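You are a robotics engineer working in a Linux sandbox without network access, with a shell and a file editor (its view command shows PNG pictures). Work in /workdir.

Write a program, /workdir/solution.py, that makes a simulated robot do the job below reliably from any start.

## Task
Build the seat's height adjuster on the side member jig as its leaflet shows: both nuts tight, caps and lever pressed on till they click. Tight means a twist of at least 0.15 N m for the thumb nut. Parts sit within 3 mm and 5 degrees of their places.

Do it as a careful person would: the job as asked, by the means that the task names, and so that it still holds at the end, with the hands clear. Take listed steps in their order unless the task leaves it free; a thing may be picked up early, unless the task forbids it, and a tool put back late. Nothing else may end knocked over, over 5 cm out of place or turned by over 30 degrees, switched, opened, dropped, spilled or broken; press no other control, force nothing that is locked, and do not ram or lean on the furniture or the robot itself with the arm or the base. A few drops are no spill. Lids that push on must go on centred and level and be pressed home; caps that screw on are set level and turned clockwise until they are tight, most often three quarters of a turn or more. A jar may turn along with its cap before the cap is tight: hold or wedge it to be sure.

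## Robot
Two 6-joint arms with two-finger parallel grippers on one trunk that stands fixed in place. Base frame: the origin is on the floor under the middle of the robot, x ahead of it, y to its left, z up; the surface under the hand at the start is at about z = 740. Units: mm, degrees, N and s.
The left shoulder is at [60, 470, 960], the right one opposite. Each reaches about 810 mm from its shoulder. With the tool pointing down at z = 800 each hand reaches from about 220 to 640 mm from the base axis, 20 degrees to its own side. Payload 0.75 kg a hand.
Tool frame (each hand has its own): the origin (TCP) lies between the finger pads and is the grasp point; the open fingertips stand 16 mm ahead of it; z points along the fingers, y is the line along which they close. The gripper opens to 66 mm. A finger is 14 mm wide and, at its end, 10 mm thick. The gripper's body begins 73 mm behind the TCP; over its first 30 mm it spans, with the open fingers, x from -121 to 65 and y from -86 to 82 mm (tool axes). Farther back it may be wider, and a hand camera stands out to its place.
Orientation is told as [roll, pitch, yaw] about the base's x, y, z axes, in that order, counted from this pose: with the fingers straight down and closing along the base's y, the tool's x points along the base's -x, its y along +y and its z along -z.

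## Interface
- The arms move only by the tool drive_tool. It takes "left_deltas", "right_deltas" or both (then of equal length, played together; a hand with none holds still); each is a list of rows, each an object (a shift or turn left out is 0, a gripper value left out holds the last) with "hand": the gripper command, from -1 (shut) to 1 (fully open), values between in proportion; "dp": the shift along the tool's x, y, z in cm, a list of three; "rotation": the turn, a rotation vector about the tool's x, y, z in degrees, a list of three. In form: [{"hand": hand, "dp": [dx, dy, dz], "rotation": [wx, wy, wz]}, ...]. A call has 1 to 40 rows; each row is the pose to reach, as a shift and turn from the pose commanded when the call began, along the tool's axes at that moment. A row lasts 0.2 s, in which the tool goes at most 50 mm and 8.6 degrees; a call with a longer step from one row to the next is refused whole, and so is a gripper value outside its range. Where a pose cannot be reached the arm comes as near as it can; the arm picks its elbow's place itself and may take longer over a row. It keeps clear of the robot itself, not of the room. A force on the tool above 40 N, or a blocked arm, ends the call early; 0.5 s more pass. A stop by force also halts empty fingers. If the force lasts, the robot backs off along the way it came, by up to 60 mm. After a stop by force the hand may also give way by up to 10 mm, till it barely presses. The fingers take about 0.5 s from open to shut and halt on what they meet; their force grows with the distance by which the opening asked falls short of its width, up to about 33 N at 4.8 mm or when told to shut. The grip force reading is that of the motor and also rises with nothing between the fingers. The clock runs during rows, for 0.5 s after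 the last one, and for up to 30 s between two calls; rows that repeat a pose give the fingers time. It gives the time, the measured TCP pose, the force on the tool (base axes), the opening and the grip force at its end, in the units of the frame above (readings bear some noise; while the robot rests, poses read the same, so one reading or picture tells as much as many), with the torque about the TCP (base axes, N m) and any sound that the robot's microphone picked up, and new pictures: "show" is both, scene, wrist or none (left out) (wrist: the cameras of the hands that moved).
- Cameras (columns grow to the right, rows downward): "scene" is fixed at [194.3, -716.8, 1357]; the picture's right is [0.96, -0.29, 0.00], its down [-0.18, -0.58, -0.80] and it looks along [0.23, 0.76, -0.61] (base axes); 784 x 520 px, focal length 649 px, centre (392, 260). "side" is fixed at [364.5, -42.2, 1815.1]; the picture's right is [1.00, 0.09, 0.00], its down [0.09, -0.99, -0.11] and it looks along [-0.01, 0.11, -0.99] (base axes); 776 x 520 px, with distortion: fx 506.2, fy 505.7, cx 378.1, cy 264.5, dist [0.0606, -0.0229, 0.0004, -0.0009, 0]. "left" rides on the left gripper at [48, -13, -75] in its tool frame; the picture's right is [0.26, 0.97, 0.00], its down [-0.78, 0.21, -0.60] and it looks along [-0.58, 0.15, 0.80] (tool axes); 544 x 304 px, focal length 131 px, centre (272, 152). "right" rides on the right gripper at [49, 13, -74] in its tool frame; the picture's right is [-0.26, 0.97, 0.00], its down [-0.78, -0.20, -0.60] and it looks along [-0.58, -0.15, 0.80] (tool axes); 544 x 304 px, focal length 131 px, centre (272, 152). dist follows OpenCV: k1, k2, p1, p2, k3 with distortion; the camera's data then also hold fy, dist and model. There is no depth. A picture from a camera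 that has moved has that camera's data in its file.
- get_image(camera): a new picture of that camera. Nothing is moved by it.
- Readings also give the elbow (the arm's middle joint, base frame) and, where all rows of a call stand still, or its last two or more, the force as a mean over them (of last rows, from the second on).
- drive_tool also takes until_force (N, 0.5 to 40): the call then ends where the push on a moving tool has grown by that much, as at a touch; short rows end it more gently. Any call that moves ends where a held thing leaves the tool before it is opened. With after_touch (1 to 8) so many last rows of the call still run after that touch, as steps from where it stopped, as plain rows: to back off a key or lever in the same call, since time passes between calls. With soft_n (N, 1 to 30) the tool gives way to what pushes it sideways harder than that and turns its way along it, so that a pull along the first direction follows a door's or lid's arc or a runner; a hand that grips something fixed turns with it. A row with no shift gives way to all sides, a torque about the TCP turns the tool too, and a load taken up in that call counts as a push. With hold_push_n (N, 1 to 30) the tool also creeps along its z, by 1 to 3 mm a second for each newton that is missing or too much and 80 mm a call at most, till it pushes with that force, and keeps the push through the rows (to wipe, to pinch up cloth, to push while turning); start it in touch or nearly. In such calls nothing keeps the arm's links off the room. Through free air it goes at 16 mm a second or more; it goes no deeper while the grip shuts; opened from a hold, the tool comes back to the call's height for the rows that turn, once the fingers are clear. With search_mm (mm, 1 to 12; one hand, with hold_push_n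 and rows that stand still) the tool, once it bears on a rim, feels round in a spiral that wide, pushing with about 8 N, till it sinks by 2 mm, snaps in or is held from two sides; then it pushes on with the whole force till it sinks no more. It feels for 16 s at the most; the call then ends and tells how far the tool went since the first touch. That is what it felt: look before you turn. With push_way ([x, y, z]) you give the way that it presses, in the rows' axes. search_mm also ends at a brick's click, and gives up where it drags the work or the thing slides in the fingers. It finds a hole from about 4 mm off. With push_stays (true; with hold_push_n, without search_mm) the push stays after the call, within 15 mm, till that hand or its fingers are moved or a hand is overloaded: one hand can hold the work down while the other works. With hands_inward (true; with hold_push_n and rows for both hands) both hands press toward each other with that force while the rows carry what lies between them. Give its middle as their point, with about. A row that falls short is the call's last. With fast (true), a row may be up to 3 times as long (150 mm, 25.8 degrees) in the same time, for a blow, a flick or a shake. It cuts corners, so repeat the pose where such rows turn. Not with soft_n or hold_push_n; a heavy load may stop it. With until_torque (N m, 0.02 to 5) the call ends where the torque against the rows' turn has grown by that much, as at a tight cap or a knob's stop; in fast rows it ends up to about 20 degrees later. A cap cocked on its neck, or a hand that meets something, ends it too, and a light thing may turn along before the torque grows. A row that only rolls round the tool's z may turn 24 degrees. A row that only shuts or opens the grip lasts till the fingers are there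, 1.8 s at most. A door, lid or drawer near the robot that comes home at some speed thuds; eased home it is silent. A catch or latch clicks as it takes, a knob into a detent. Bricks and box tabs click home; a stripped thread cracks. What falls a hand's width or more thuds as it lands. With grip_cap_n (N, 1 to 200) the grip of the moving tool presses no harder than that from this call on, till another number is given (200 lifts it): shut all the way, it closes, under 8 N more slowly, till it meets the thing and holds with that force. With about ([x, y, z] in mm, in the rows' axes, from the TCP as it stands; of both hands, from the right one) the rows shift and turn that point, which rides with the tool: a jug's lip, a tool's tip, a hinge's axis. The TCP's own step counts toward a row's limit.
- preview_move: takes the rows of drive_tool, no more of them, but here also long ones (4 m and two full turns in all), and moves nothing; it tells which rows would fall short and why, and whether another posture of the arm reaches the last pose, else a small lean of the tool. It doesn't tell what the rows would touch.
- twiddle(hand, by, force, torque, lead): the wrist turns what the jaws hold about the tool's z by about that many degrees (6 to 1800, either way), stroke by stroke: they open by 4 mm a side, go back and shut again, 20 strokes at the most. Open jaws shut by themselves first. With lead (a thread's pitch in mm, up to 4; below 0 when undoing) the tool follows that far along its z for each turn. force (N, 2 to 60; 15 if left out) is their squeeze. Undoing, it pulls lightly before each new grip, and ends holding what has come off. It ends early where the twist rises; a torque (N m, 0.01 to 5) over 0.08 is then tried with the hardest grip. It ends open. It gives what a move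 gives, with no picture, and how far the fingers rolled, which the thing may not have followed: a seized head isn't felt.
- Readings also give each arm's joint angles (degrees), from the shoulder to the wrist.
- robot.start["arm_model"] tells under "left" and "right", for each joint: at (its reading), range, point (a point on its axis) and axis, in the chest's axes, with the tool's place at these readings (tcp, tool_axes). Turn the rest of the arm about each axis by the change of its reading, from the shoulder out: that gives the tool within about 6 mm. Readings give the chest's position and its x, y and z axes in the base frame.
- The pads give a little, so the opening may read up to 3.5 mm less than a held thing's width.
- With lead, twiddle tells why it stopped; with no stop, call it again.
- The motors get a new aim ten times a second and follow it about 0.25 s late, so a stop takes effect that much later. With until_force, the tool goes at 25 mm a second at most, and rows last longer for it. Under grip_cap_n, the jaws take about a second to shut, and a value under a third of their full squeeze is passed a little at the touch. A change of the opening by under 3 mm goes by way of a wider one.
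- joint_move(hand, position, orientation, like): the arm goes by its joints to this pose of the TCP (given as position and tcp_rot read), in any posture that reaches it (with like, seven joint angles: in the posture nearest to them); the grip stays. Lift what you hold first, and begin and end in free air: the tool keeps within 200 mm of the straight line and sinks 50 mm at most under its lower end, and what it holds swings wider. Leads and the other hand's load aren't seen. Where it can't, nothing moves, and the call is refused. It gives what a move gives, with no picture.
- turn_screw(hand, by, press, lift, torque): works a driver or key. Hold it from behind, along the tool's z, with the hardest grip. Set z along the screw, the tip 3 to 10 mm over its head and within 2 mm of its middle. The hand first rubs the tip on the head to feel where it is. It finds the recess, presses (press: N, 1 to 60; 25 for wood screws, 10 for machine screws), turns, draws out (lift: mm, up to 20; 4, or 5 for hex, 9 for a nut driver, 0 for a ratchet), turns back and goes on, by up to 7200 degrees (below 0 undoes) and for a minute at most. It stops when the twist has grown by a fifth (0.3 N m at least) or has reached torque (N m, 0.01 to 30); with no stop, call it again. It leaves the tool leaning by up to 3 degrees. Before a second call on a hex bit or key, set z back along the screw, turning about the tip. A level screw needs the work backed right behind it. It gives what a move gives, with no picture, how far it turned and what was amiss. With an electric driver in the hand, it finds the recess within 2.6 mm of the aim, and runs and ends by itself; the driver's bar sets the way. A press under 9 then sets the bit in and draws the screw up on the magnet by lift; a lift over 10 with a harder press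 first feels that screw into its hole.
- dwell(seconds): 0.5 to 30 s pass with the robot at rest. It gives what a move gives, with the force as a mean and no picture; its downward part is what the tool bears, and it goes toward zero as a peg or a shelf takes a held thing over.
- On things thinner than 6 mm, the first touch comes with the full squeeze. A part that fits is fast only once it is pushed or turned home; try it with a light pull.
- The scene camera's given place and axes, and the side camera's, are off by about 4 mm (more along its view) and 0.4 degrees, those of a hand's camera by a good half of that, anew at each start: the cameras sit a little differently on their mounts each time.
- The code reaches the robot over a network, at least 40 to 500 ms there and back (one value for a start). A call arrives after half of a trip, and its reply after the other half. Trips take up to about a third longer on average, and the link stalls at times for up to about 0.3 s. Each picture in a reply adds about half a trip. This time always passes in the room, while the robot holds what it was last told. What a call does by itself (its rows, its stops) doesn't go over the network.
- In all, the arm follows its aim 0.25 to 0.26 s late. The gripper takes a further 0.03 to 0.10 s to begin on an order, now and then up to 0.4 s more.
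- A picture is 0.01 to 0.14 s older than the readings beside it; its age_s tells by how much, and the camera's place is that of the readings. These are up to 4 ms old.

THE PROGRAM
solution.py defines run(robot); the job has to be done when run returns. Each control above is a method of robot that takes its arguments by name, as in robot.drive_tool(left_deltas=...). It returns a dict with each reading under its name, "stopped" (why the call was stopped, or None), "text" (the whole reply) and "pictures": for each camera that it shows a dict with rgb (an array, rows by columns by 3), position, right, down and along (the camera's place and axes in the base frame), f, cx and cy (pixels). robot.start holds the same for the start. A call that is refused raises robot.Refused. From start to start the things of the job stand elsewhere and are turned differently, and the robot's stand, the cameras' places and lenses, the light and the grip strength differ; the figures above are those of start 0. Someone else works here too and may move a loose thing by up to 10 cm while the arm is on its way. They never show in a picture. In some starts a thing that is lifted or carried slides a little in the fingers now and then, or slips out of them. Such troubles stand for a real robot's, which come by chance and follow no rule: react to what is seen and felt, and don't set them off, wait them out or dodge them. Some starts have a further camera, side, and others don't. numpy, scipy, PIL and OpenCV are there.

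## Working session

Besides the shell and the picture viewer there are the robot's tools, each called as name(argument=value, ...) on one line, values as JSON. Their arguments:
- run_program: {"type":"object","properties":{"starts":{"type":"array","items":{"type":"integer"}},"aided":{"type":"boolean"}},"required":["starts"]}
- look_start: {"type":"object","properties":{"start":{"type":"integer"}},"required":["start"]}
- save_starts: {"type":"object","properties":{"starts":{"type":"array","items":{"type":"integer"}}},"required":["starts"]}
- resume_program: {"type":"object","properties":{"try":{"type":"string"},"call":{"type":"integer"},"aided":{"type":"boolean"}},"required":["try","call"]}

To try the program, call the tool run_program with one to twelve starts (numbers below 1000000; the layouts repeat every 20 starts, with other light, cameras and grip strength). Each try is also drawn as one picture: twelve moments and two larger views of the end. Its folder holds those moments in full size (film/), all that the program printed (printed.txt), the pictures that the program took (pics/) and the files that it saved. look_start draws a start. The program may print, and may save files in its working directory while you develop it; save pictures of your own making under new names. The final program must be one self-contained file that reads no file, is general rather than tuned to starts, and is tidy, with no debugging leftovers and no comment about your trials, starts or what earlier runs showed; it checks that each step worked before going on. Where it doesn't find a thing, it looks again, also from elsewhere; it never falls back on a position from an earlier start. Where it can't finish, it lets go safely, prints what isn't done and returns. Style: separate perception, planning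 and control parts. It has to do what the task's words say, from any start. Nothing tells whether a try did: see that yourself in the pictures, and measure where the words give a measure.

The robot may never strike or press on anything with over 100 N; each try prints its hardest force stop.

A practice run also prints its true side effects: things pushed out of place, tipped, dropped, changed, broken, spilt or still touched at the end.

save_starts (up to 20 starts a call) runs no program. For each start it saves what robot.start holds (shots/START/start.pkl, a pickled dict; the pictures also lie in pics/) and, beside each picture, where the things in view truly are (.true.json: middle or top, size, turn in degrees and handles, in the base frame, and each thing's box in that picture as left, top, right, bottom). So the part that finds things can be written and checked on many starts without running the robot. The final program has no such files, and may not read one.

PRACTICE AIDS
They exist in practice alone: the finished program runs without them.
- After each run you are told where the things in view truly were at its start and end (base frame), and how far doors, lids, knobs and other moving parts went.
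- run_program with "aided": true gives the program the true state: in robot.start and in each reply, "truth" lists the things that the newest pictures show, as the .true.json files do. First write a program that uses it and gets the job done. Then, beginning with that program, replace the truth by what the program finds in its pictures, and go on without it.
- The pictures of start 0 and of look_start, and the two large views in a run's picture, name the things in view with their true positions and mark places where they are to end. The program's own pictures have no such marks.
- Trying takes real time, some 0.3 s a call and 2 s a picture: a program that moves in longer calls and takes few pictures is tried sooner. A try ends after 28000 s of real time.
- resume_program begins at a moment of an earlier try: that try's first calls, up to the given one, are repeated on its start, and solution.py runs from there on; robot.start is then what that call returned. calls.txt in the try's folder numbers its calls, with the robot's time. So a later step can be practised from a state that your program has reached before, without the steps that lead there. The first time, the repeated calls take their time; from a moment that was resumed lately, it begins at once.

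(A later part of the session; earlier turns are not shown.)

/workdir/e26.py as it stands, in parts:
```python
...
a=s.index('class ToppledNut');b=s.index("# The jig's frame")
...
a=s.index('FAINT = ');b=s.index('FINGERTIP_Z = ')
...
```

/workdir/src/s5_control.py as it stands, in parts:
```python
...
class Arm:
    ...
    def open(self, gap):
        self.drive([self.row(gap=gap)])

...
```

View /workdir/runs/047_start551/film.png

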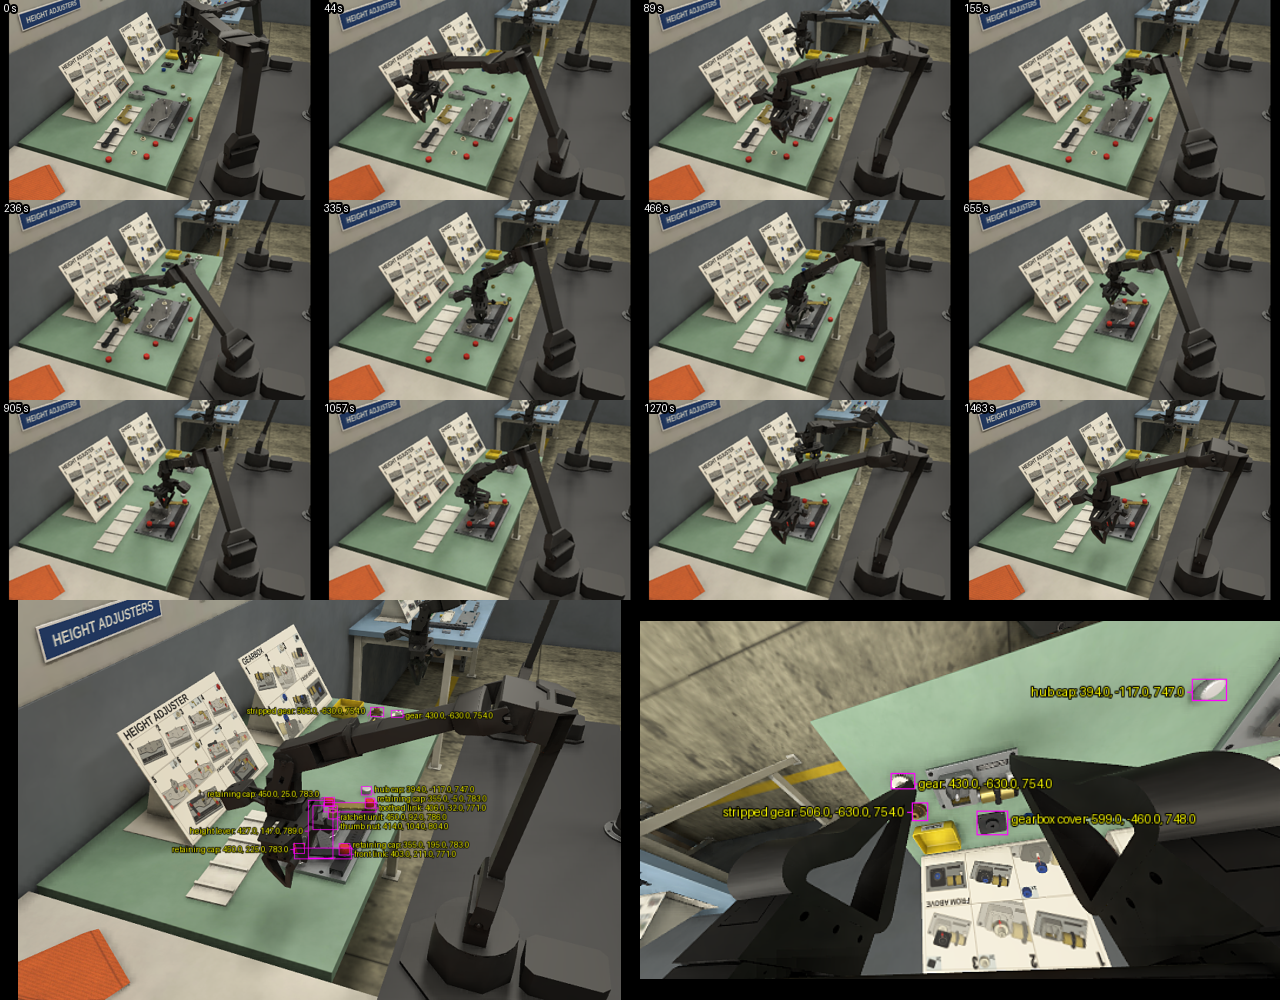

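```bash
cd /workdir; ls runs/047_start551 runs/047_start551/pics | head -30; ls runs/047_start551/pics | wc -l; grep -n -i "stop" runs/047_start551/calls.txt | head; sed -n '470,560p' runs/047_start551/calls.txt | cut -c1-150
```

```text
runs/047_start551:
calls.txt
film
film.png
pics
printed.txt
solution.py

runs/047_start551/pics:
000_left.json
000_left.png
000_right.json
000_right.png
000_scene.json
000_scene.png
000_side.json
000_side.png
006_left.json
006_left.png
009_left.json
009_left.png
012_left.json
012_left.png
014_left.json
014_left.png
017_left.json
017_left.png
020_left.json
020_left.png
022_left.json
280
470 961.6 s drive_tool
471 963.0 s drive_tool
472 964.1 s drive_tool
473 965.3 s drive_tool
474 966.5 s drive_tool
475 967.8 s drive_tool
476 969.6 s drive_tool
477 970.1 s get_image
478 979.0 s drive_tool
479 983.6 s drive_tool
480 984.0 s get_image
481 989.5 s drive_tool
482 989.9 s get_image
483 991.9 s joint_move
484 993.6 s joint_move
485 995.4 s joint_move
486 997.1 s joint_move
487 998.8 s joint_move
488 1000.6 s joint_move
489 1001.8 s joint_move
490 1003.0 s joint_move
491 1004.4 s drive_tool
492 1004.9 s get_image
493 1011.5 s drive_tool
494 1011.9 s get_image
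495 1013.8 s drive_tool
496 1015.0 s joint_move
497 1016.4 s drive_tool
498 1018.1 s drive_tool
499 1026.1 s drive_tool
500 1032.3 s drive_tool
501 1032.8 s get_image
502 1037.7 s drive_tool
503 1038.2 s get_image
504 1040.0 s dwell
505 1040.5 s get_image
506 1042.0 s joint_move
507 1043.2 s joint_move
508 1044.4 s joint_move
509 1045.7 s joint_move
510 1047.0 s drive_tool
511 1047.5 s get_image
512 1054.4 s drive_tool
513 1054.9 s get_image
514 1056.5 s joint_move
515 1057.7 s joint_move
516 1058.9 s joint_move
517 1060.1 s joint_move
518 1061.3 s joint_move
519 1062.9 s drive_tool
520 1064.5 s drive_tool
521 1066.7 s drive_tool
522 1068.4 s drive_tool
523 1069.7 s joint_move
524 1070.1 s get_image
525 1076.0 s drive_tool
526 1077.3 s joint_move
527 1078.5 s joint_move
528 1079.6 s joint_move
529 1081.2 s drive_tool
530 1082.8 s drive_tool
531 1084.3 s drive_tool
532 1085.9 s drive_tool
533 1087.7 s drive_tool
534 1088.9 s joint_move
535 1090.7 s drive_tool
536 1091.2 s get_image
537 1094.0 s drive_tool
538 1094.4 s get_image
539 1099.8 s drive_tool
540 1104.0 s drive_tool
541 1104.4 s get_image
542 1109.5 s drive_tool
543 1110.0 s get_image
544 1116.5 s drive_tool
545 1117.0 s get_image
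546 1121.9 s drive_tool
547 1122.4 s get_image
548 1126.5 s drive_tool
549 1126.9 s get_image
550 1159.9 s drive_tool
551 1160.3 s get_image
552 1163.7 s drive_tool
553 1164.1 s get_image
554 1167.2 s drive_tool
555 1167.6 s get_image
556 1170.2 s drive_tool
557 1170.7 s get_image
558 1205.5 s drive_tool
559 1208.7 s drive_tool
560 1209.2 s get_image
```

```bash
cd /workdir && cat > m1.py <<'EOF'
import sys,glob,cv2,numpy as np
d=sys.argv[1];lo,hi=int(sys.argv[2]),int(sys.argv[3]);ims=[]
for f in sorted(glob.glob(d+'/pics/*.png')):
    n=int(f.split('/')[-1][:3])
    if lo<=n<=hi:
        im=cv2.imread(f)[0:260,92:452];im=cv2.resize(im,None,fx=1.15,fy=1.15,interpolation=cv2.INTER_CUBIC);im=(255*(im/255.)**.8).astype(np.uint8);cv2.putText(im,f.split('/')[-1][:5],(5,20),0,.7,(0,255,0),2);ims.append(im)
n=4;ims+=[0*ims[0]]*(-len(ims)%n)
cv2.imwrite('v/a.png',np.vstack([np.hstack(ims[i:i+n]) for i in range(0,len(ims),n)]))
EOF
python3 m1.py runs/047_start551 500 549; cat runs/047_start551/pics/513_left.json | head -30
```

```text
cat: runs/047_start551/pics/513_left.json: No such file or directory
```

View /workdir/v/a.png

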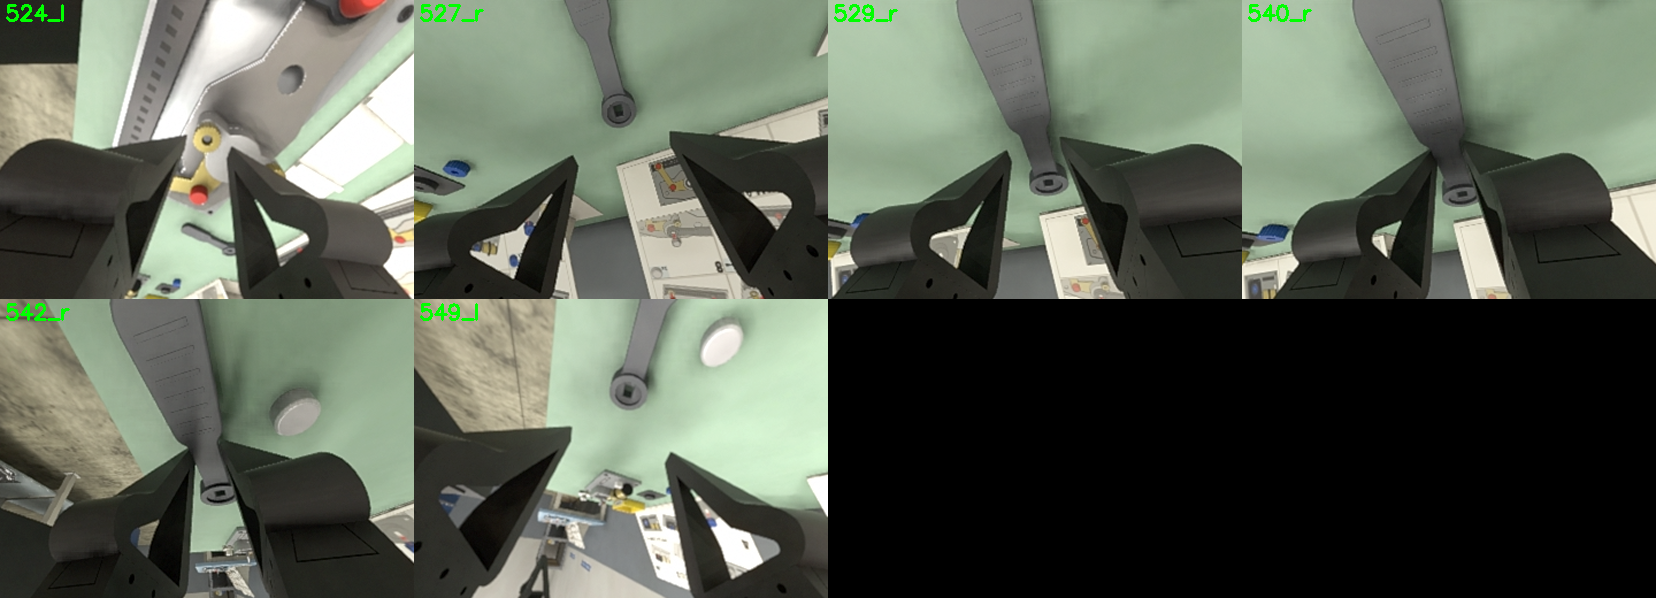

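```bash
cd /workdir && python3 m1.py runs/047_start551 551 606; ls runs/047_start551/pics | tail -90 | grep png | tr '\n' ' '
```

```text
447_left.png 524_left.png 527_right.png 529_right.png 540_right.png 542_right.png 549_left.png 551_left.png 553_left.png 559_left.png 561_left.png 573_left.png 585_left.png 587_left.png 590_right.png 592_right.png 595_right.png 597_right.png 599_right.png 601_right.png 603_right.png 605_right.png 607_right.png 611_left.png 613_left.png 615_left.png 617_left.png 620_right.png 622_right.png 624_right.png 627_right.png 629_right.png 632_left.png 634_left.png 636_left.png 638_left.png 642_right.png 644_right.png 646_right.png 648_right.png 650_right.png 653_left.png 655_left.png 657_left.png 659_left.png 
```

View /workdir/v/a.png

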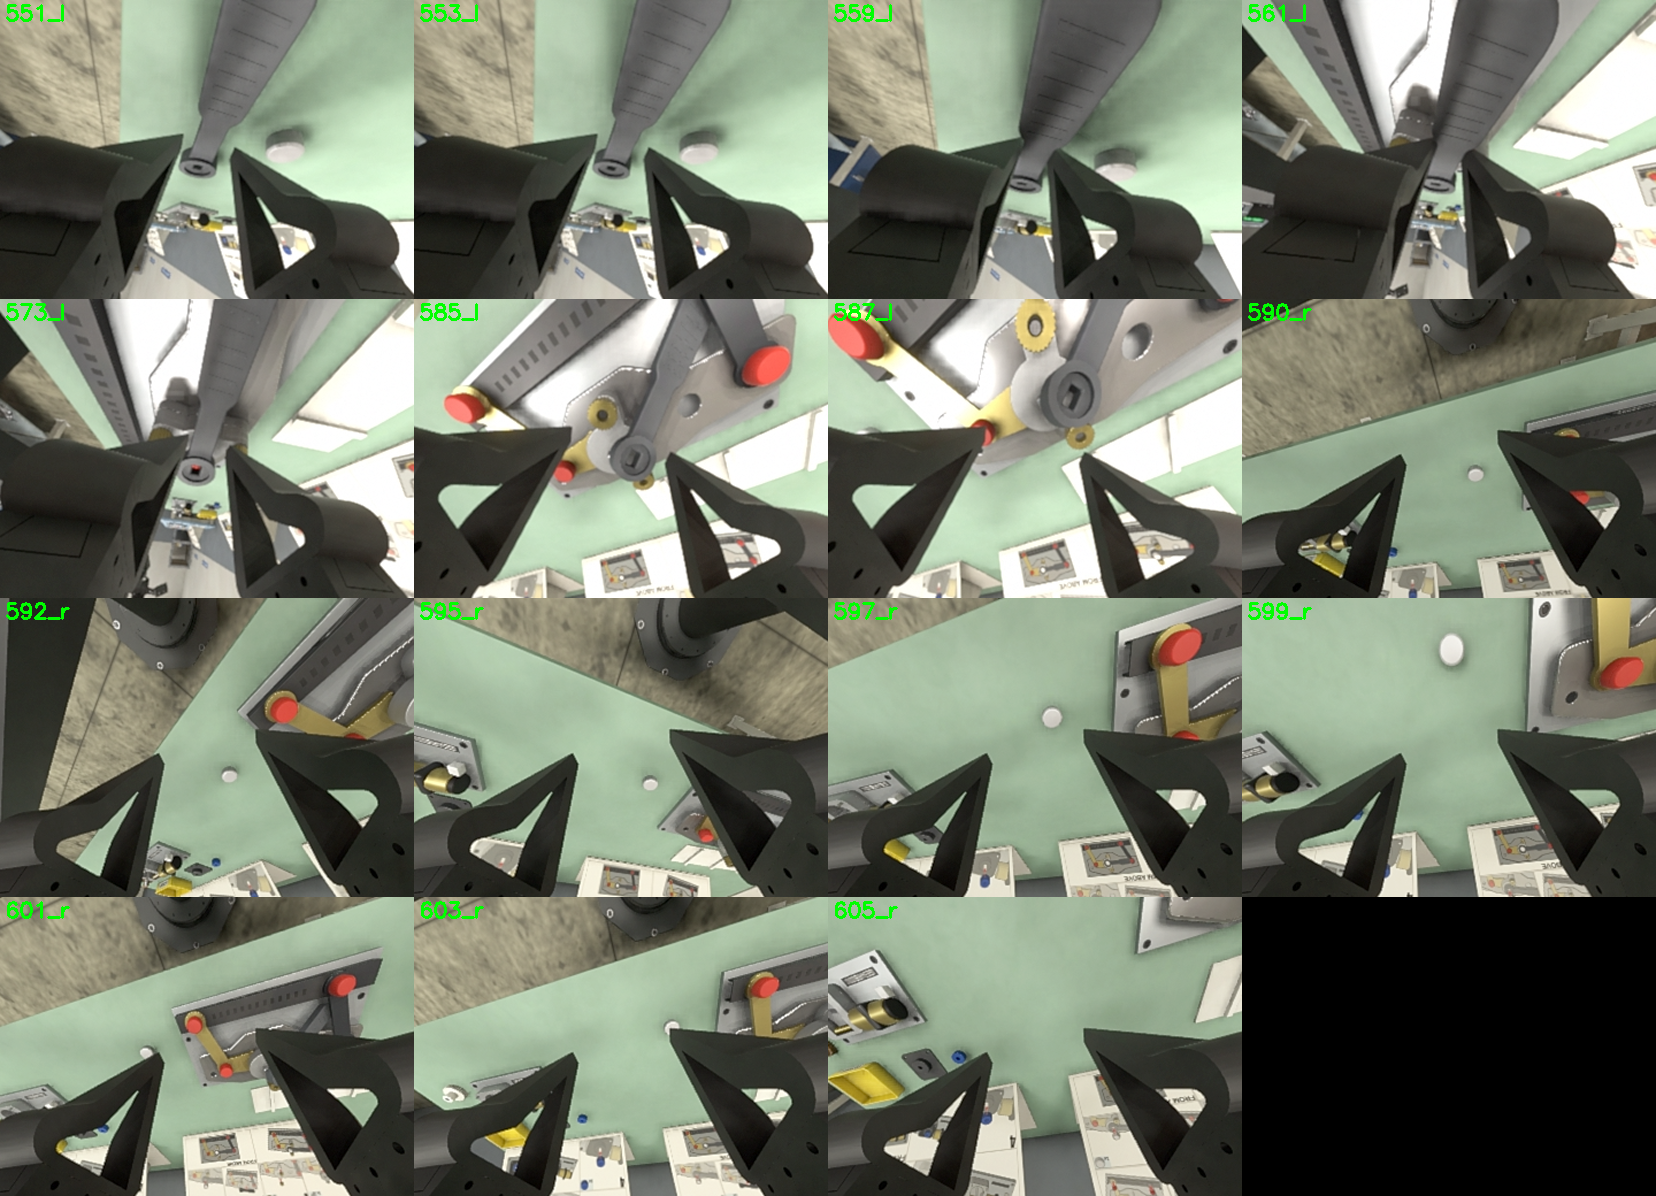

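```bash
cd /workdir && for d in runs/046* runs/041*; do echo "== $d"; awk '/CHECKPOINT 11/{f=1} /CHECKPOINT 12/{f=0} f' $d/notes.txt | grep -E "^[0-9]+ (lever|miss|entry|in|down|push|SEATED|TROUBLE|SLID)" | cut -c1-135; done | head -230
```

```text
== runs/046_start528
535 lever right cost 5.86 tilt 24.0 False [ 482.7  -169.99  739.93] w 19.0 False 
546 miss [-1.41  0.9  14.07  0.01  0.48  0.26] held [38.9   0.01  6.  ]
552 entry [-0.68 -0.35 12.83]
553 in [-1.12 -1.01  3.83] [1.2 2.8 2.3]
554 down [-0.41 -0.78  0.42] [-2.9 -5.1  8.1] True
557 SEATED lever False 0.74 [-0.85 -0.76  0.27] 0.98 969.2
== runs/046_start529
552 lever right cost 0.75 tilt 0.0 False [ 507.81 -387.26  739.76] w 19.0 False 
567 miss [-1.29  1.43 15.75  0.33  0.86  0.05] held [-50.76  -0.47  19.6 ]
575 entry [ 0.54 -0.7  13.45]
577 in [-0.26 -1.73  1.23] [0.4 0.1 4.2]
578 down [-0.09 -1.59  0.93] [-0.4 -0.5  9.9] False
579 push 10 [-0.23 49.99  0.36] [-0.5 -0.5 12. ] False
580 push 15 [-0.04 50.1   0.16] [-2.2 -2.5 19.8] False
584 SEATED lever False 0.75 [-1.5  -2.32 -1.59] 1.38 971.4
589 push 12 [-0.72 -3.31 14.77] [-0.6 -3.  21. ] True
593 SEATED lever True 0.91 [-0.31 -0.54  0.3 ] 1.46 988.2
595 SEATED lever True 0.95 [-0.68 -0.44  0.87] 1.36 990.7
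== runs/046_start530
479 lever right cost 1.36 tilt 12.0 False [ 526.13 -353.99  740.27] w 19.0 False 
492 miss [-2.02  1.13 18.25  1.2   0.68  0.05] held [51.14  0.18  9.83]
496 entry [-0.21 -0.25 14.21]
497 in [-0.44 -0.45  4.16] [2.  1.9 3. ]
498 down [-0.4  -0.71  0.58] [ 0.3 -2.4 12. ] True
501 SEATED lever False 0.79 [-0.56 -0.54  0.38] 0.63 869.5
== runs/046_start531
499 lever right cost 15.09 tilt 16.0 True [ 555.86 -105.79  739.98] w 19.0 False 
535 lever left cost 7.27 tilt 30.0 False [ 339.7  -134.52  740.  ] w 19.0 False 
538 TROUBLE something has come in the way of the height lever 866.1
540 lever left cost 7.47 tilt 24.0 False [ 338.98 -133.49  739.33] w 19.0 False 
552 miss [ 0.47 -0.12 18.12  0.26  0.06 -0.38] held [-41.72  -0.6   40.82]
554 entry [-0.13  0.28 12.53]
555 in [-0.79 -0.03  4.46] [ 3.1 -1.7  2.8]
557 down [-0.15 -0.87  1.18] [-0.5  2.9 10.6] False
558 push 10 [ 0.59 47.62  4.57] [-3.5  5.6 13.5] False
559 push 15 [ 1.08 47.76  3.69] [-5.6  7.7 18.9] False
563 SEATED lever False 0.72 [ 0.2  -1.91 -0.76] 0.62 903.1
568 push 12 [ 1.04 -2.49 15.78] [-4.2  3.6 14.9] True
572 SEATED lever True 0.87 [ 0.11 -0.26  0.41] 1.01 915.4
574 SEATED lever True 0.84 [-0.52 -0.43  0.67] 1.4 917.6
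== runs/046_start532
508 lever right cost 0.76 tilt 0.0 False [ 511.57 -343.3   739.82] w 19.0 False 
532 miss [-0.08  1.64 17.85  0.73  0.29  0.38] held [50.09  0.33 19.42]
536 entry [-0.1   0.54 13.18]
537 in [-0.56 -0.38  3.82] [-0.8 -0.9  2.2]
538 down [-0.24 -0.01  0.24] [ 3.8  0.8 10.9] True
545 SEATED lever False 0.85 [-0.43  0.34  1.51] 1.91 899.2
== runs/046_start533
554 lever right cost 9.11 tilt 3.0 True [ 478.69 -120.32  739.27] w 19.0 False 
584 lever left cost 1.83 tilt 0.0 False [305.5   49.01 766.  ] w 19.0 False 
603 miss [ 0.31 -0.22 17.39  0.38 -0.41  0.1 ] held [-50.26  -0.23  19.24]
607 entry [-0.33 -0.2  13.57]
608 in [-0.23 -1.54  5.01] [ 1.4 -2.3  3.2]
609 down [-0.18 -1.66  0.67] [ 0.4 -1.2  7.1] False
610 push 10 [ 0.15 49.49  0.02] [-3.8  3.  14.3] False
611 push 15 [ 0.67 49.44  0.01] [-5.9  6.3 17.2] False
616 SEATED lever False 0.71 [-0.16 -1.3   1.51] 3.21 1012.8
621 push 12 [-0.22 -0.81 17.54] [-0.8 -0.5 19.1] True
625 SEATED lever True 0.69 [-0.1  -0.38  0.21] 2.24 1024.8
627 SEATED lever True 0.69 [-0.65 -0.44 -0.11] 0.89 1027.2
== runs/046_start534
550 lever right cost 10.92 tilt 0.0 True [ 408.03 -241.6   740.09] w 19.0 False 
568 lever right cost 5.41 tilt 24.0 False [ 368.95 -225.48  740.  ] w 19.0 False 
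583 SLID? 0.74 0.56 0.59 [ 0.09 -0.48  0.16 -1.48 -0.03  0.05]
583 miss [-1.81  1.46 15.6  -0.05  0.39  0.36] held [-35.49  -0.24   5.85]
589 entry [-0.62 -0.2  12.16]
590 in [-1.01 -0.76  2.46] [3.4 4.5 3.6]
591 down [-0.46 -0.37  0.21] [3.3 3.8 8.1] True
598 SEATED lever False 0.68 [-0.63  0.28  0.22] 2.3 1032.1
== runs/046_start535
594 lever right cost 10.62 tilt 0.0 True [ 526.22 -214.19  739.67] w 19.0 False 
608 lever right cost 5.07 tilt 24.0 False [ 445.08 -270.62  740.  ] w 19.0 False 
626 SLID? 0.83 0.65 0.67 [-0.73  0.39 -0.62  0.38  1.85  0.32]
626 miss [-1.23  1.58 16.55  0.02  2.32  0.75] held [-33.11   0.05   5.47]
632 entry [-0.3  -0.58 12.22]
633 in [-0.96  0.08  4.43] [3.1 3.4 4. ]
635 down [-0.3   0.78  0.39] [ 2.9  0.8 11.5] True
642 SEATED lever False 0.7 [-0.8   0.42  0.65] 1.56 1059.1
== runs/046_start536
576 lever right cost 5.12 tilt 24.0 False [ 432.14 -327.9   739.93] w 19.0 False 
602 miss [-1.99  2.5  14.51  0.02  0.55  0.3 ] held [38.89 -0.1   5.65]
614 entry [-0.74  0.06 15.19]
616 in [ 0.22 -0.5   2.83] [-3.5 -2.5  3. ]
617 down [ 0.19 -0.19  0.32] [-1.7 -4.1  6.8] False
618 push 10 [ 0.52 39.62  4.84] [ -7.8 -11.2  11.5] False
619 push 15 [ 1.02 39.91  4.78] [-2.4 -7.3 17.4] False
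627 SEATED lever False 0.45 [ 0.02 -0.41 -0.39] 3.52 1007.3
633 SEATED lever True 0.83 [ 0.62 -0.47  1.76] 4.54 1017.0
637 SEATED lever True 0.83 [ 0.77 -0.54  1.85] 4.65 1022.4
644 push 12 [ 3.22  2.34 18.06] [-0.5 -0.5 10.8] True
648 SEATED lever True 0.84 [ 0.41 -0.53  0.06] 1.04 1036.8
651 SEATED lever True 0.88 [ 0.44 -0.62  0.12] 0.54 1040.8
== runs/046_start537
502 lever right cost 0.74 tilt 0.0 False [ 496.89 -418.35  739.83] w 19.0 False 
520 miss [-1.27  0.79 17.87  0.25  0.37  0.39] held [50.31  0.32 19.13]
528 entry [ 0.15  0.08 13.1 ]
529 in [-0.42 -0.22  4.91] [2.5 2.4 4.2]
530 down [-0.81 -0.5   1.11] [ 0.9 -0.8 11.8] True
533 SEATED lever False 0.86 [-1.34 -0.76  1.3 ] 1.82 957.8
== runs/046_start538
737 lever right cost 5.15 tilt 24.0 False [ 447.58 -233.79  739.96] w 19.0 False 
753 miss [-0.85  0.01 16.77  0.03  0.41  0.38] held [40.11 -0.14  4.6 ]
757 entry [-0.6  -0.34 13.22]
758 in [ 0.31 -0.42  4.96] [2.5 4.1 4.8]
759 down [0.66 0.22 0.41] [3.3 3.1 4.9] True
766 SEATED lever False 0.74 [0.92 0.08 1.46] 0.96 1328.7
== runs/046_start539
498 lever right cost 1.47 tilt 8.0 False [ 446.93 -277.85  740.18] w 19.0 False 
509 miss [-1.12 -0.73 18.09 -0.49 -0.1   0.08] held [-49.82  -0.05  12.82]
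515 entry [-0.47 -0.29 12.44]
516 in [ 0.11 -0.61  5.01] [1.5 3.  3.8]
517 down [-0.25 -1.02 -0.06] [1.5 3.3 6.1] True
522 SEATED lever False 0.8 [-0.48 -0.11 -0.41] 1.08 855.0
== runs/041_start512
498 lever right cost 0.77 tilt 0.0 False [ 511.57 -342.62  739.89] w 19.0 False 
523 miss [-1.17  2.39 18.16  0.48  0.58  0.41] held [51.7   0.38 18.61]
525 entry [ 0.02  0.1  13.4 ]
526 in [ 0.06 -0.22  4.25] [0.9 1.4 3.6]
527 down [0.61 0.15 1.08] [0.  0.1 7.3] True
530 SEATED lever False 0.86 [-0.39 -0.2   1.03] 1.55 981.5
== runs/041_start513
507 lever right cost 9.21 tilt 3.0 True [ 480.28 -120.26  739.85] w 19.0 False 
530 lever left cost 1.12 tilt 8.0 False [306.29  49.53 766.  ] w 19.0 False 
543 miss [ 0.96 -0.9  19.33  0.91 -0.84  0.23] held [-39.91  -0.08  14.3 ]
545 entry [-0.27 -0.17 13.07]
546 in [-0.15 -0.46  5.12] [ 1.3 -1.5  2.4]
548 down [ 0.25 -0.83  1.18] [ 2.  -1.4 14.3] False
549 push 10 [ 0.58 40.19  2.11] [ 0.1  1.6 13.4] False
550 push 15 [ 0.91 40.05  1.9 ] [-0.6  3.1 17.1] False
554 SEATED lever False 0.79 [ 0.18 -0.45  1.05] 3.6 933.6
559 push 12 [ 0.38  0.28 17.51] [ 0.2  0.3 18.6] True
563 SEATED lever True 0.79 [0.27 0.58 0.35] 1.8 946.2
565 SEATED lever True 0.76 [-0.19  0.25  0.01] 0.7 948.7
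== runs/041_start514
645 lever right cost 10.88 tilt 0.0 True [ 407.08 -240.7   740.09] w 19.0 False 
663 lever right cost 5.37 tilt 24.0 False [ 369.34 -226.07  740.  ] w 19.0 False 
674 SLID? 0.77 0.54 0.6 [-2.84  0.31  0.13  1.66  2.12  0.24]
674 miss [-3.31  2.1  15.21  0.74  0.54  0.16] held [-37.15  -0.21   3.48]
676 entry [-0.4  -0.5  12.63]
677 in [-0.94 -0.52  4.53] [2.2 2.5 3.8]
678 down [-0.29 -0.32  0.66] [ 5.9  3.9 11.5] True
681 SEATED lever False 0.72 [-0.68 -0.72  0.15] 2.13 1083.8
== runs/041_start515
557 lever right cost 10.62 tilt 0.0 True [ 525.42 -213.98  739.93] w 19.0 False 
571 lever right cost 5.07 tilt 24.0 False [ 444.16 -270.14  740.  ] w 19.0 False 
583 miss [-1.16  0.23 16.62  0.1   1.01  0.74] held [-34.72   0.14   5.54]
589 entry [-0.26 -0.65 12.19]
590 in [ 0.42 -0.86  3.91] [3.5 2.9 3.5]
592 down [ 1.04 -0.19  0.12] [ 3.9  1.5 11.6] True
595 SEATED lever False 0.68 [ 0.06 -0.53  0.24] 2.63 1014.2
== runs/041_start516
596 lever right cost 5.17 tilt 24.0 False [ 430.79 -329.49  740.28] w 19.0 False 
622 miss [-1.53  2.23 15.58 -0.21  0.71  0.34] held [38.57 -0.23  7.41]
624 entry [ 0.42 -0.49 13.8 ]
625 in [ 1.06 -0.09  5.4 ] [3.3 4.  2.7]
626 down [1.25 0.26 0.78] [3.1 1.4 7.9] True
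633 SEATED lever False 0.77 [0.95 0.34 1.08] 1.05 1023.9
== runs/041_start517
482 lever right cost 0.74 tilt 0.0 False [ 497.56 -419.04  739.87] w 19.0 False 
492 miss [-2.09  1.71 17.41  0.78  0.73 -0.06] held [49.99  0.13 19.64]
494 entry [-0.35 -0.48 12.75]
495 in [-0.6  -0.61  5.27] [2.1 1.9 3.3]
496 down [-0.57 -0.23  0.69] [2.9 1.6 9.8] True
499 SEATED lever False 0.83 [-0.36  0.17  0.38] 0.78 843.1
== runs/041_start518
564 lever right cost 5.12 tilt 24.0 False [ 447.6  -233.57  740.  ] w 19.0 False 
581 miss [-1.21  1.   16.39  0.12  0.34  0.05] held [39.53  0.32  5.58]
585 entry [ 0.61 -0.29 12.64]
586 in [-0.3  -1.18  3.  ] [-0.5  0.1  3.1]
587 down [ 0.04 -0.99  0.39] [-4.8 -4.8  5.8] True
594 SEATED lever False 0.86 [ 0.13 -0.99  1.38] 0.83 981.1
== runs/041_start519
== runs/041_start522
504 lever right cost 6.02 tilt 30.0 False [ 442.27 -186.26  739.98] w 19.0 False 
515 miss [-2.22  0.65 18.72  0.02  0.37  0.16] held [37.93 -0.05  3.2 ]
517 entry [ 0.54  0.29 12.95]
518 in [-0.16 -0.42  5.05] [2.8 3.3 2.8]
519 down [ 0.01 -0.3   0.26] [ 0.2 -1.7  6.2] True
522 SEATED lever False 0.74 [ 0.21 -0.6   0.17] 1.08 881.2
== runs/041_start523
561 lever right cost 2.47 tilt 18.0 False [ 599.62 -321.47  739.76] w 19.0 False 
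572 miss [-1.98  0.25 14.68  0.09 -0.01  0.6 ] held [49.9   1.21  9.  ]
576 entry [-0.03 -0.13 12.89]
577 in [-0.32 -0.63  4.73] [1.9 2.2 3.8]
578 down [-0.07 -0.87  1.48] [3.9 3.3 8.1] True
581 SEATED lever False 0.68 [ 0.39 -0.83  0.66] 1.34 959.4
== runs/041_start524
558 lever right cost 0.66 tilt 0.0 False [ 468.77 -499.69  739.99] w 19.0 False 
572 miss [ 0.18  1.26 17.23 -0.25 -0.17 -0.09] held [-49.66  -0.59  20.12]
574 entry [-0.4  -0.41 12.69]
576 in [2.11 1.04 6.99] [0.7 2.7 9.8]
578 down [1.91 1.62 4.29] [-4.  -0.7 20.3] False
584 miss [ 1.12 -3.58 19.2  -0.69  2.19 -1.11] held [-50.62  -1.38  19.59]
586 entry [-0.17 -0.23 13.17]
587 in [-0.06 -0.25  4.9 ] [3.  1.5 3.2]
589 down [ 0.  -0.4  1.8] [-0.3 -0.5 15.4] False
590 push 10 [ 1.07 50.93  5.58] [ 0.8  0.1 13.1] False
591 push 15 [ 1.17 50.83  5.38] [-2.9 -2.9 17.9] False
599 SEATED lever False 0.62 [-1.03 -1.06 -0.  ] 3.6 1170.5
604 push 12 [ 0.92  0.12 15.37] [-0.8 -1.9 21.6] True
608 SEATED lever True 0.87 [ 0.77 -0.26  0.43] 1.55 1187.7
610 SEATED lever True 0.89 [ 0.22 -0.34  0.87] 1.45 1190.7
== runs/041_start527
546 lever right cost 17.22 tilt 30.0 True [ 618.1  -136.68  739.75] w 37.6 False 
568 lever left cost 0.84 tilt 0.0 False [353.75  96.34 766.  ] w 19.0 False 
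581 miss [ 2.12  2.06 16.12  0.75 -1.56  0.22] held [-37.95   0.34  20.16]
583 entry [ 0.32  0.38 13.06]
584 in [ 0.62 -0.73  8.07] [-2.2  1.6  6.9]
586 down [ 1.07 -1.74  1.24] [ 3.4 -3.1 18. ] False
587 push 10 [ 1.14 37.29  2.46] [ 2.9 -2.7 12.1] False
588 push 15 [ 1.36 37.24  2.35] [ 1.8 -2.2 18. ] False
592 SEATED lever False 0.8 [ 1.27 -1.45  1.49] 3.4 978.6
597 push 12 [ 1.78 -1.96 17.64] [ 1.5 -2.  17.6] True
601 SEATED lever True 0.79 [ 0.61 -0.13  0.73] 2.28 990.1
603 SEATED lever True 0.74 [ 0.28 -0.04  0.62] 1.88 992.5
```

```bash
cd /workdir && python3 - <<'EOF'
import glob,re
for s in (540,542,547,549,550,541):
    L=[l.split() for l in open(f'runs/047_start{s}/calls.txt')]
    print(s,len(L),'pics',' '.join(f.split('/')[-1][:5] for f in sorted(glob.glob(f'runs/047_start{s}/pics/*.png')))[-900:])
EOF
```

```text
540 821 pics  132_l 134_l 140_l 144_l 153_l 156_l 158_l 160_l 162_l 165_l 167_l 169_l 172_l 177_l 179_l 181_l 183_l 187_l 189_l 191_l 193_l 202_r 204_r 206_r 208_r 211_r 214_r 216_r 218_r 223_r 225_r 227_r 229_r 233_r 240_r 242_r 263_r 265_r 269_l 271_l 275_l 278_l 281_l 283_l 297_l 300_l 302_l 304_l 306_l 308_l 311_l 313_l 315_l 318_l 325_l 327_l 329_l 331_l 335_l 348_l 350_l 352_l 356_l 360_l 371_l 373_l 375_l 377_l 379_l 383_l 385_l 387_l 389_l 394_l 396_l 398_l 400_l 405_l 416_l 418_l 420_l 424_l 428_l 438_l 447_l 449_l 453_r 455_r 459_r 461_r 475_r 477_r 479_r 483_r 485_r 493_l 495_l 497_l 501_l 504_l 581_l 584_r 586_r 592_r 595_r 604_r 612_r 620_r 632_r 642_r 645_r 653_r 661_r 671_r 673_r 675_r 689_r 691_r 698_r 700_r 702_r 704_r 708_r 711_r 713_r 729_r 731_r 801_r 803_r 805_r 809_r 812_r 818_r 820_r 824_r 826_r 828_r 830_r 832_r 840_r 842_r 844_r 846_r 849_r 851_r 856_r 859_r 861_r 863_r 871_r
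542 747 pics  000_s 006_l 009_l 011_l 014_l 017_l 020_l 022_l 025_l 027_l 031_r 034_r 036_r 039_r 042_r 045_r 047_r 050_r 052_r 056_l 059_l 065_l 070_l 085_l 087_l 090_l 098_l 102_l 110_l 113_l 115_l 119_l 125_l 128_l 138_l 141_l 143_l 148_l 150_l 152_l 154_l 174_l 176_l 179_l 181_l 185_l 188_l 191_l 207_l 209_l 214_r 216_r 218_r 220_r 223_r 225_r 227_r 230_r 235_r 237_r 239_r 241_r 247_r 256_r 260_l 262_l 270_l 273_l 283_l 285_l 287_l 291_l 295_l 306_l 308_l 310_l 315_l 318_l 326_l 330_r 332_r 334_r 336_r 341_r 343_r 346_r 348_r 350_r 353_r 355_r 357_r 359_r 362_r 364_r 366_r 368_r 373_r 375_r 377_r 379_r 384_r 395_r 397_r 399_r 403_r 406_r 408_r 410_r 417_l 419_l 423_l 427_l 514_l 517_r 519_r 525_r 528_r 537_r 553_r 565_r 576_r 588_r 600_r 614_r 623_r 635_r 641_r 643_r 647_r 651_r 661_r 732_r 734_r 736_r 738_r 742_r 744_r 746_r 749_r 751_r 753_r 755_r 767_r 777_l 779_l 782_r 784_r 788_r 791_r 799_r
547 799 pics  221_l 225_l 227_l 229_l 231_l 236_l 238_l 240_l 242_l 246_l 249_l 257_l 259_l 262_l 264_l 268_l 271_l 273_l 275_l 285_l 287_l 289_l 291_l 293_l 296_l 300_l 302_l 305_l 316_l 319_l 321_l 325_l 328_l 330_l 332_l 334_l 351_l 353_l 355_l 360_l 363_l 371_l 373_l 375_l 378_l 380_l 383_l 385_l 387_l 389_l 396_l 398_l 400_l 402_l 411_l 413_l 415_l 417_l 419_l 422_l 424_l 427_l 429_l 431_l 433_l 436_l 438_l 440_l 442_l 453_l 455_l 457_l 459_l 463_l 465_l 467_l 469_l 481_l 483_l 485_l 487_l 490_l 492_l 494_l 496_l 500_l 504_l 506_l 508_l 510_l 514_l 584_l 586_l 588_l 591_l 595_r 597_r 601_r 603_r 610_l 613_l 615_l 617_l 619_l 624_l 627_l 703_l 705_l 708_r 710_r 716_r 720_r 722_r 724_r 726_r 734_l 736_l 738_l 740_l 743_l 745_l 747_l 749_l 754_l 756_l 758_l 760_l 762_l 778_l 780_l 782_l 784_l 787_l 789_l 798_l 800_l 803_r 805_r 807_r 809_r 813_r 815_r 817_r 819_r 824_r 826_r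 828_r 830_r 835_r 848_r
549 830 pics  287_r 289_r 292_r 294_r 296_r 300_r 302_r 305_r 307_r 311_r 320_r 324_l 326_l 328_l 332_l 335_l 351_l 354_r 356_r 358_r 360_r 364_r 368_r 370_r 383_r 386_r 388_r 390_r 394_r 397_r 399_r 401_r 403_r 488_r 490_r 492_r 494_r 498_r 500_r 502_r 504_r 509_r 511_r 513_r 515_r 590_r 592_r 595_r 599_r 602_r 604_r 606_r 608_r 623_r 625_r 627_r 629_r 656_r 658_r 660_r 662_r 665_r 667_r 669_r 671_r 674_r 676_r 679_r 681_r 683_r 685_r 688_r 690_r 692_r 695_l 697_l 699_l 701_l 705_r 707_r 709_r 711_r 715_r 717_r 719_r 721_r 724_r 726_r 729_r 731_r 733_r 735_r 737_r 739_r 741_r 743_r 746_r 748_r 750_r 752_r 755_l 757_l 759_l 761_l 765_r 767_r 769_r 771_r 775_r 777_r 779_r 781_r 783_r 785_r 788_r 790_r 792_r 796_r 798_r 800_r 802_r 804_r 807_r 809_r 811_r 814_r 816_r 818_r 820_r 822_r 824_r 827_r 829_r 831_r 833_r 837_r 839_r 841_r 843_r 845_r 858_r 860_r 862_r 864_r 867_r 869_r 875_r 878_r 886_r 888_r
550 761 pics  160_r 162_r 164_r 166_r 173_r 175_r 178_r 180_r 183_r 185_r 187_r 189_r 197_r 199_r 201_r 203_r 207_r 209_r 211_r 213_r 218_r 220_r 222_r 224_r 228_r 231_r 247_r 249_r 253_r 255_r 258_r 260_r 262_r 264_r 269_r 271_r 273_r 275_r 277_r 280_r 284_l 286_l 288_l 294_l 296_l 298_l 300_l 303_l 306_l 308_l 318_l 320_l 323_l 325_l 327_l 329_l 332_l 338_l 342_l 345_l 347_l 349_l 361_l 363_l 365_l 367_l 384_l 386_l 388_l 390_l 393_l 395_l 399_l 402_l 412_l 414_l 416_l 418_l 424_l 426_l 428_l 430_l 436_l 440_l 442_l 444_l 446_l 456_l 458_l 460_l 462_l 465_l 467_l 469_l 478_l 481_l 491_l 493_l 496_r 498_r 502_r 505_r 522_r 524_r 526_r 528_r 530_r 533_r 535_r 537_r 540_r 545_r 547_r 549_r 551_r 555_r 631_r 633_r 635_r 640_r 643_r 719_r 721_r 723_r 725_r 727_r 730_r 732_r 734_r 736_r 741_r 743_r 745_r 747_r 752_r 754_r 756_r 758_r 769_r 771_r 773_r 775_r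 778_r 780_r 784_r 787_r 798_r 800_r 810_r 812_r
541 752 pics  144_l 146_l 148_l 151_l 153_l 156_l 158_l 163_l 165_l 167_l 169_l 174_l 177_l 188_l 190_l 192_l 194_l 197_l 205_l 207_l 210_l 222_l 224_l 227_l 229_l 231_l 235_l 239_l 248_l 250_l 252_l 257_l 260_l 271_l 274_l 276_l 278_l 280_l 284_l 286_l 288_l 290_l 296_l 305_l 307_l 309_l 311_l 313_l 318_l 321_l 330_l 334_r 336_r 338_r 342_r 344_r 346_r 348_r 351_r 353_r 356_r 366_r 368_r 370_r 392_r 394_r 396_r 399_l 401_l 404_l 406_l 410_l 413_l 496_l 499_r 501_r 506_r 508_r 515_l 517_l 519_l 523_l 530_l 532_l 534_l 536_l 538_l 542_l 544_l 546_l 548_l 551_l 553_l 555_l 557_l 559_l 561_l 563_l 567_r 569_r 571_r 573_r 576_l 578_l 580_l 582_l 585_l 587_l 591_l 593_l 596_l 672_l 674_l 677_r 679_r 685_r 692_r 694_r 696_r 698_r 700_r 702_r 705_r 709_r 711_r 718_l 720_l 724_l 726_l 728_l 730_l 733_l 735_l 737_l 747_l 750_l 752_l 761_l 763_l 765_l 767_l 773_l 775_l 777_l 779_l 783_l 785_l 787_l 793_l 802_l
```

```bash
cd /workdir && python3 m1.py runs/047_start540 584 713
```

```text
(no output)
```

View /workdir/v/a.png

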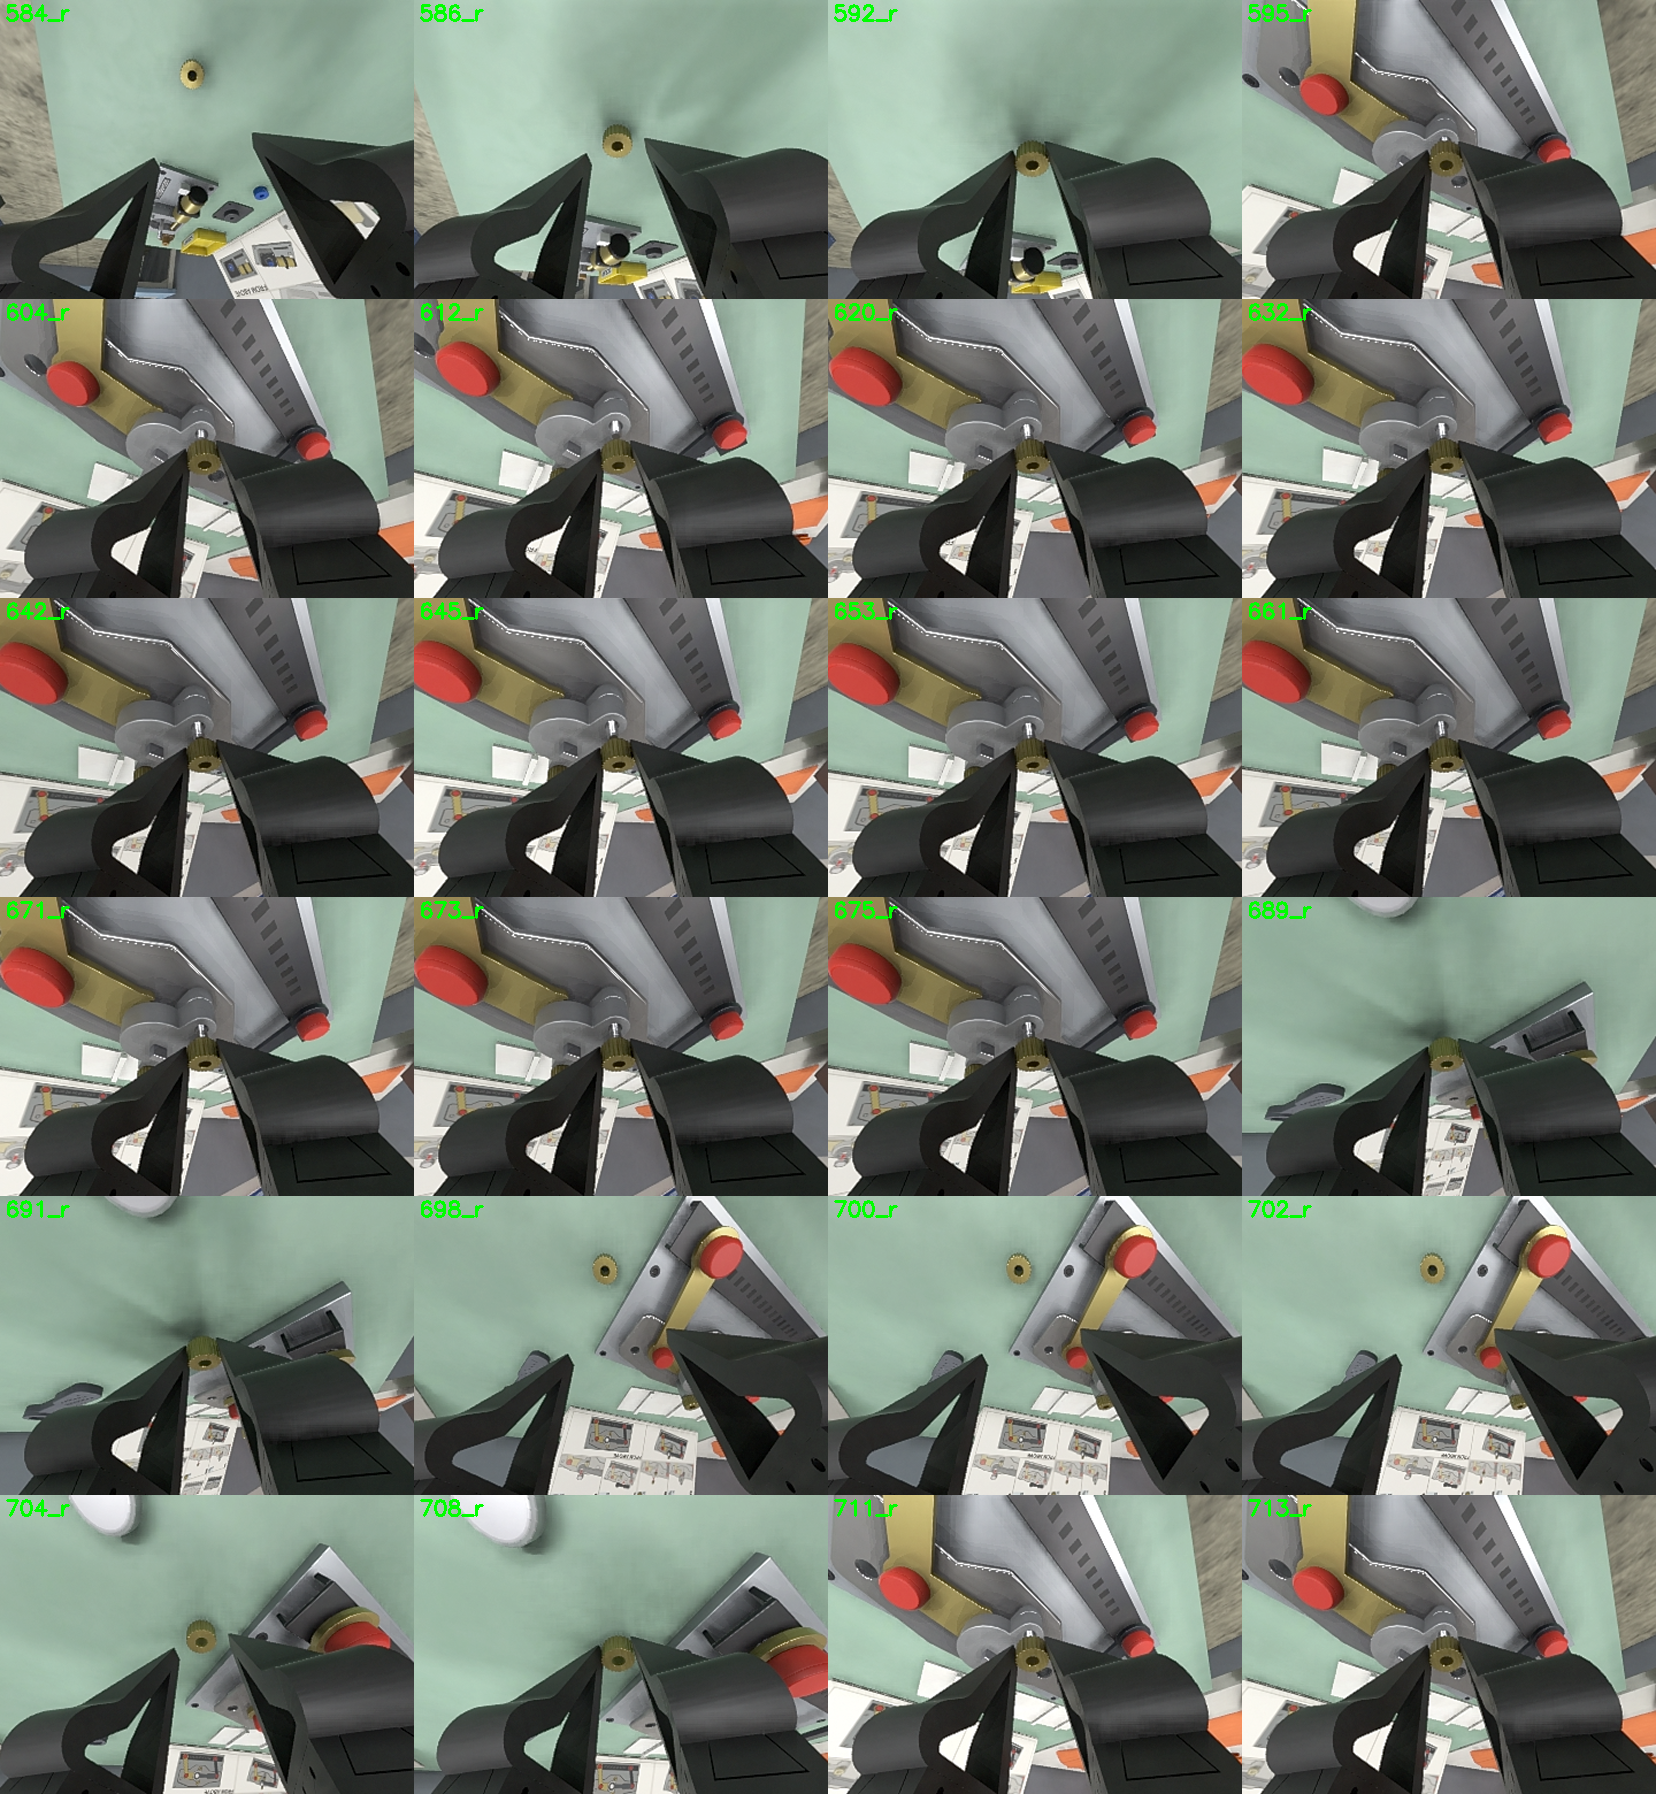

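```bash
cd /workdir && sed -i 's/^n=4;/n=int(sys.argv[4]) if sys.argv[4:] else 4;ims=[cv2.resize(i,None,fx=4\/n,fy=4\/n,interpolation=cv2.INTER_AREA) for i in ims];/' m1.py && python3 m1.py runs/047_start549 595 692 5 && cp v/a.png v/b.png && python3 m1.py runs/047_start547 355 442 6
```

```text
(no output)
```

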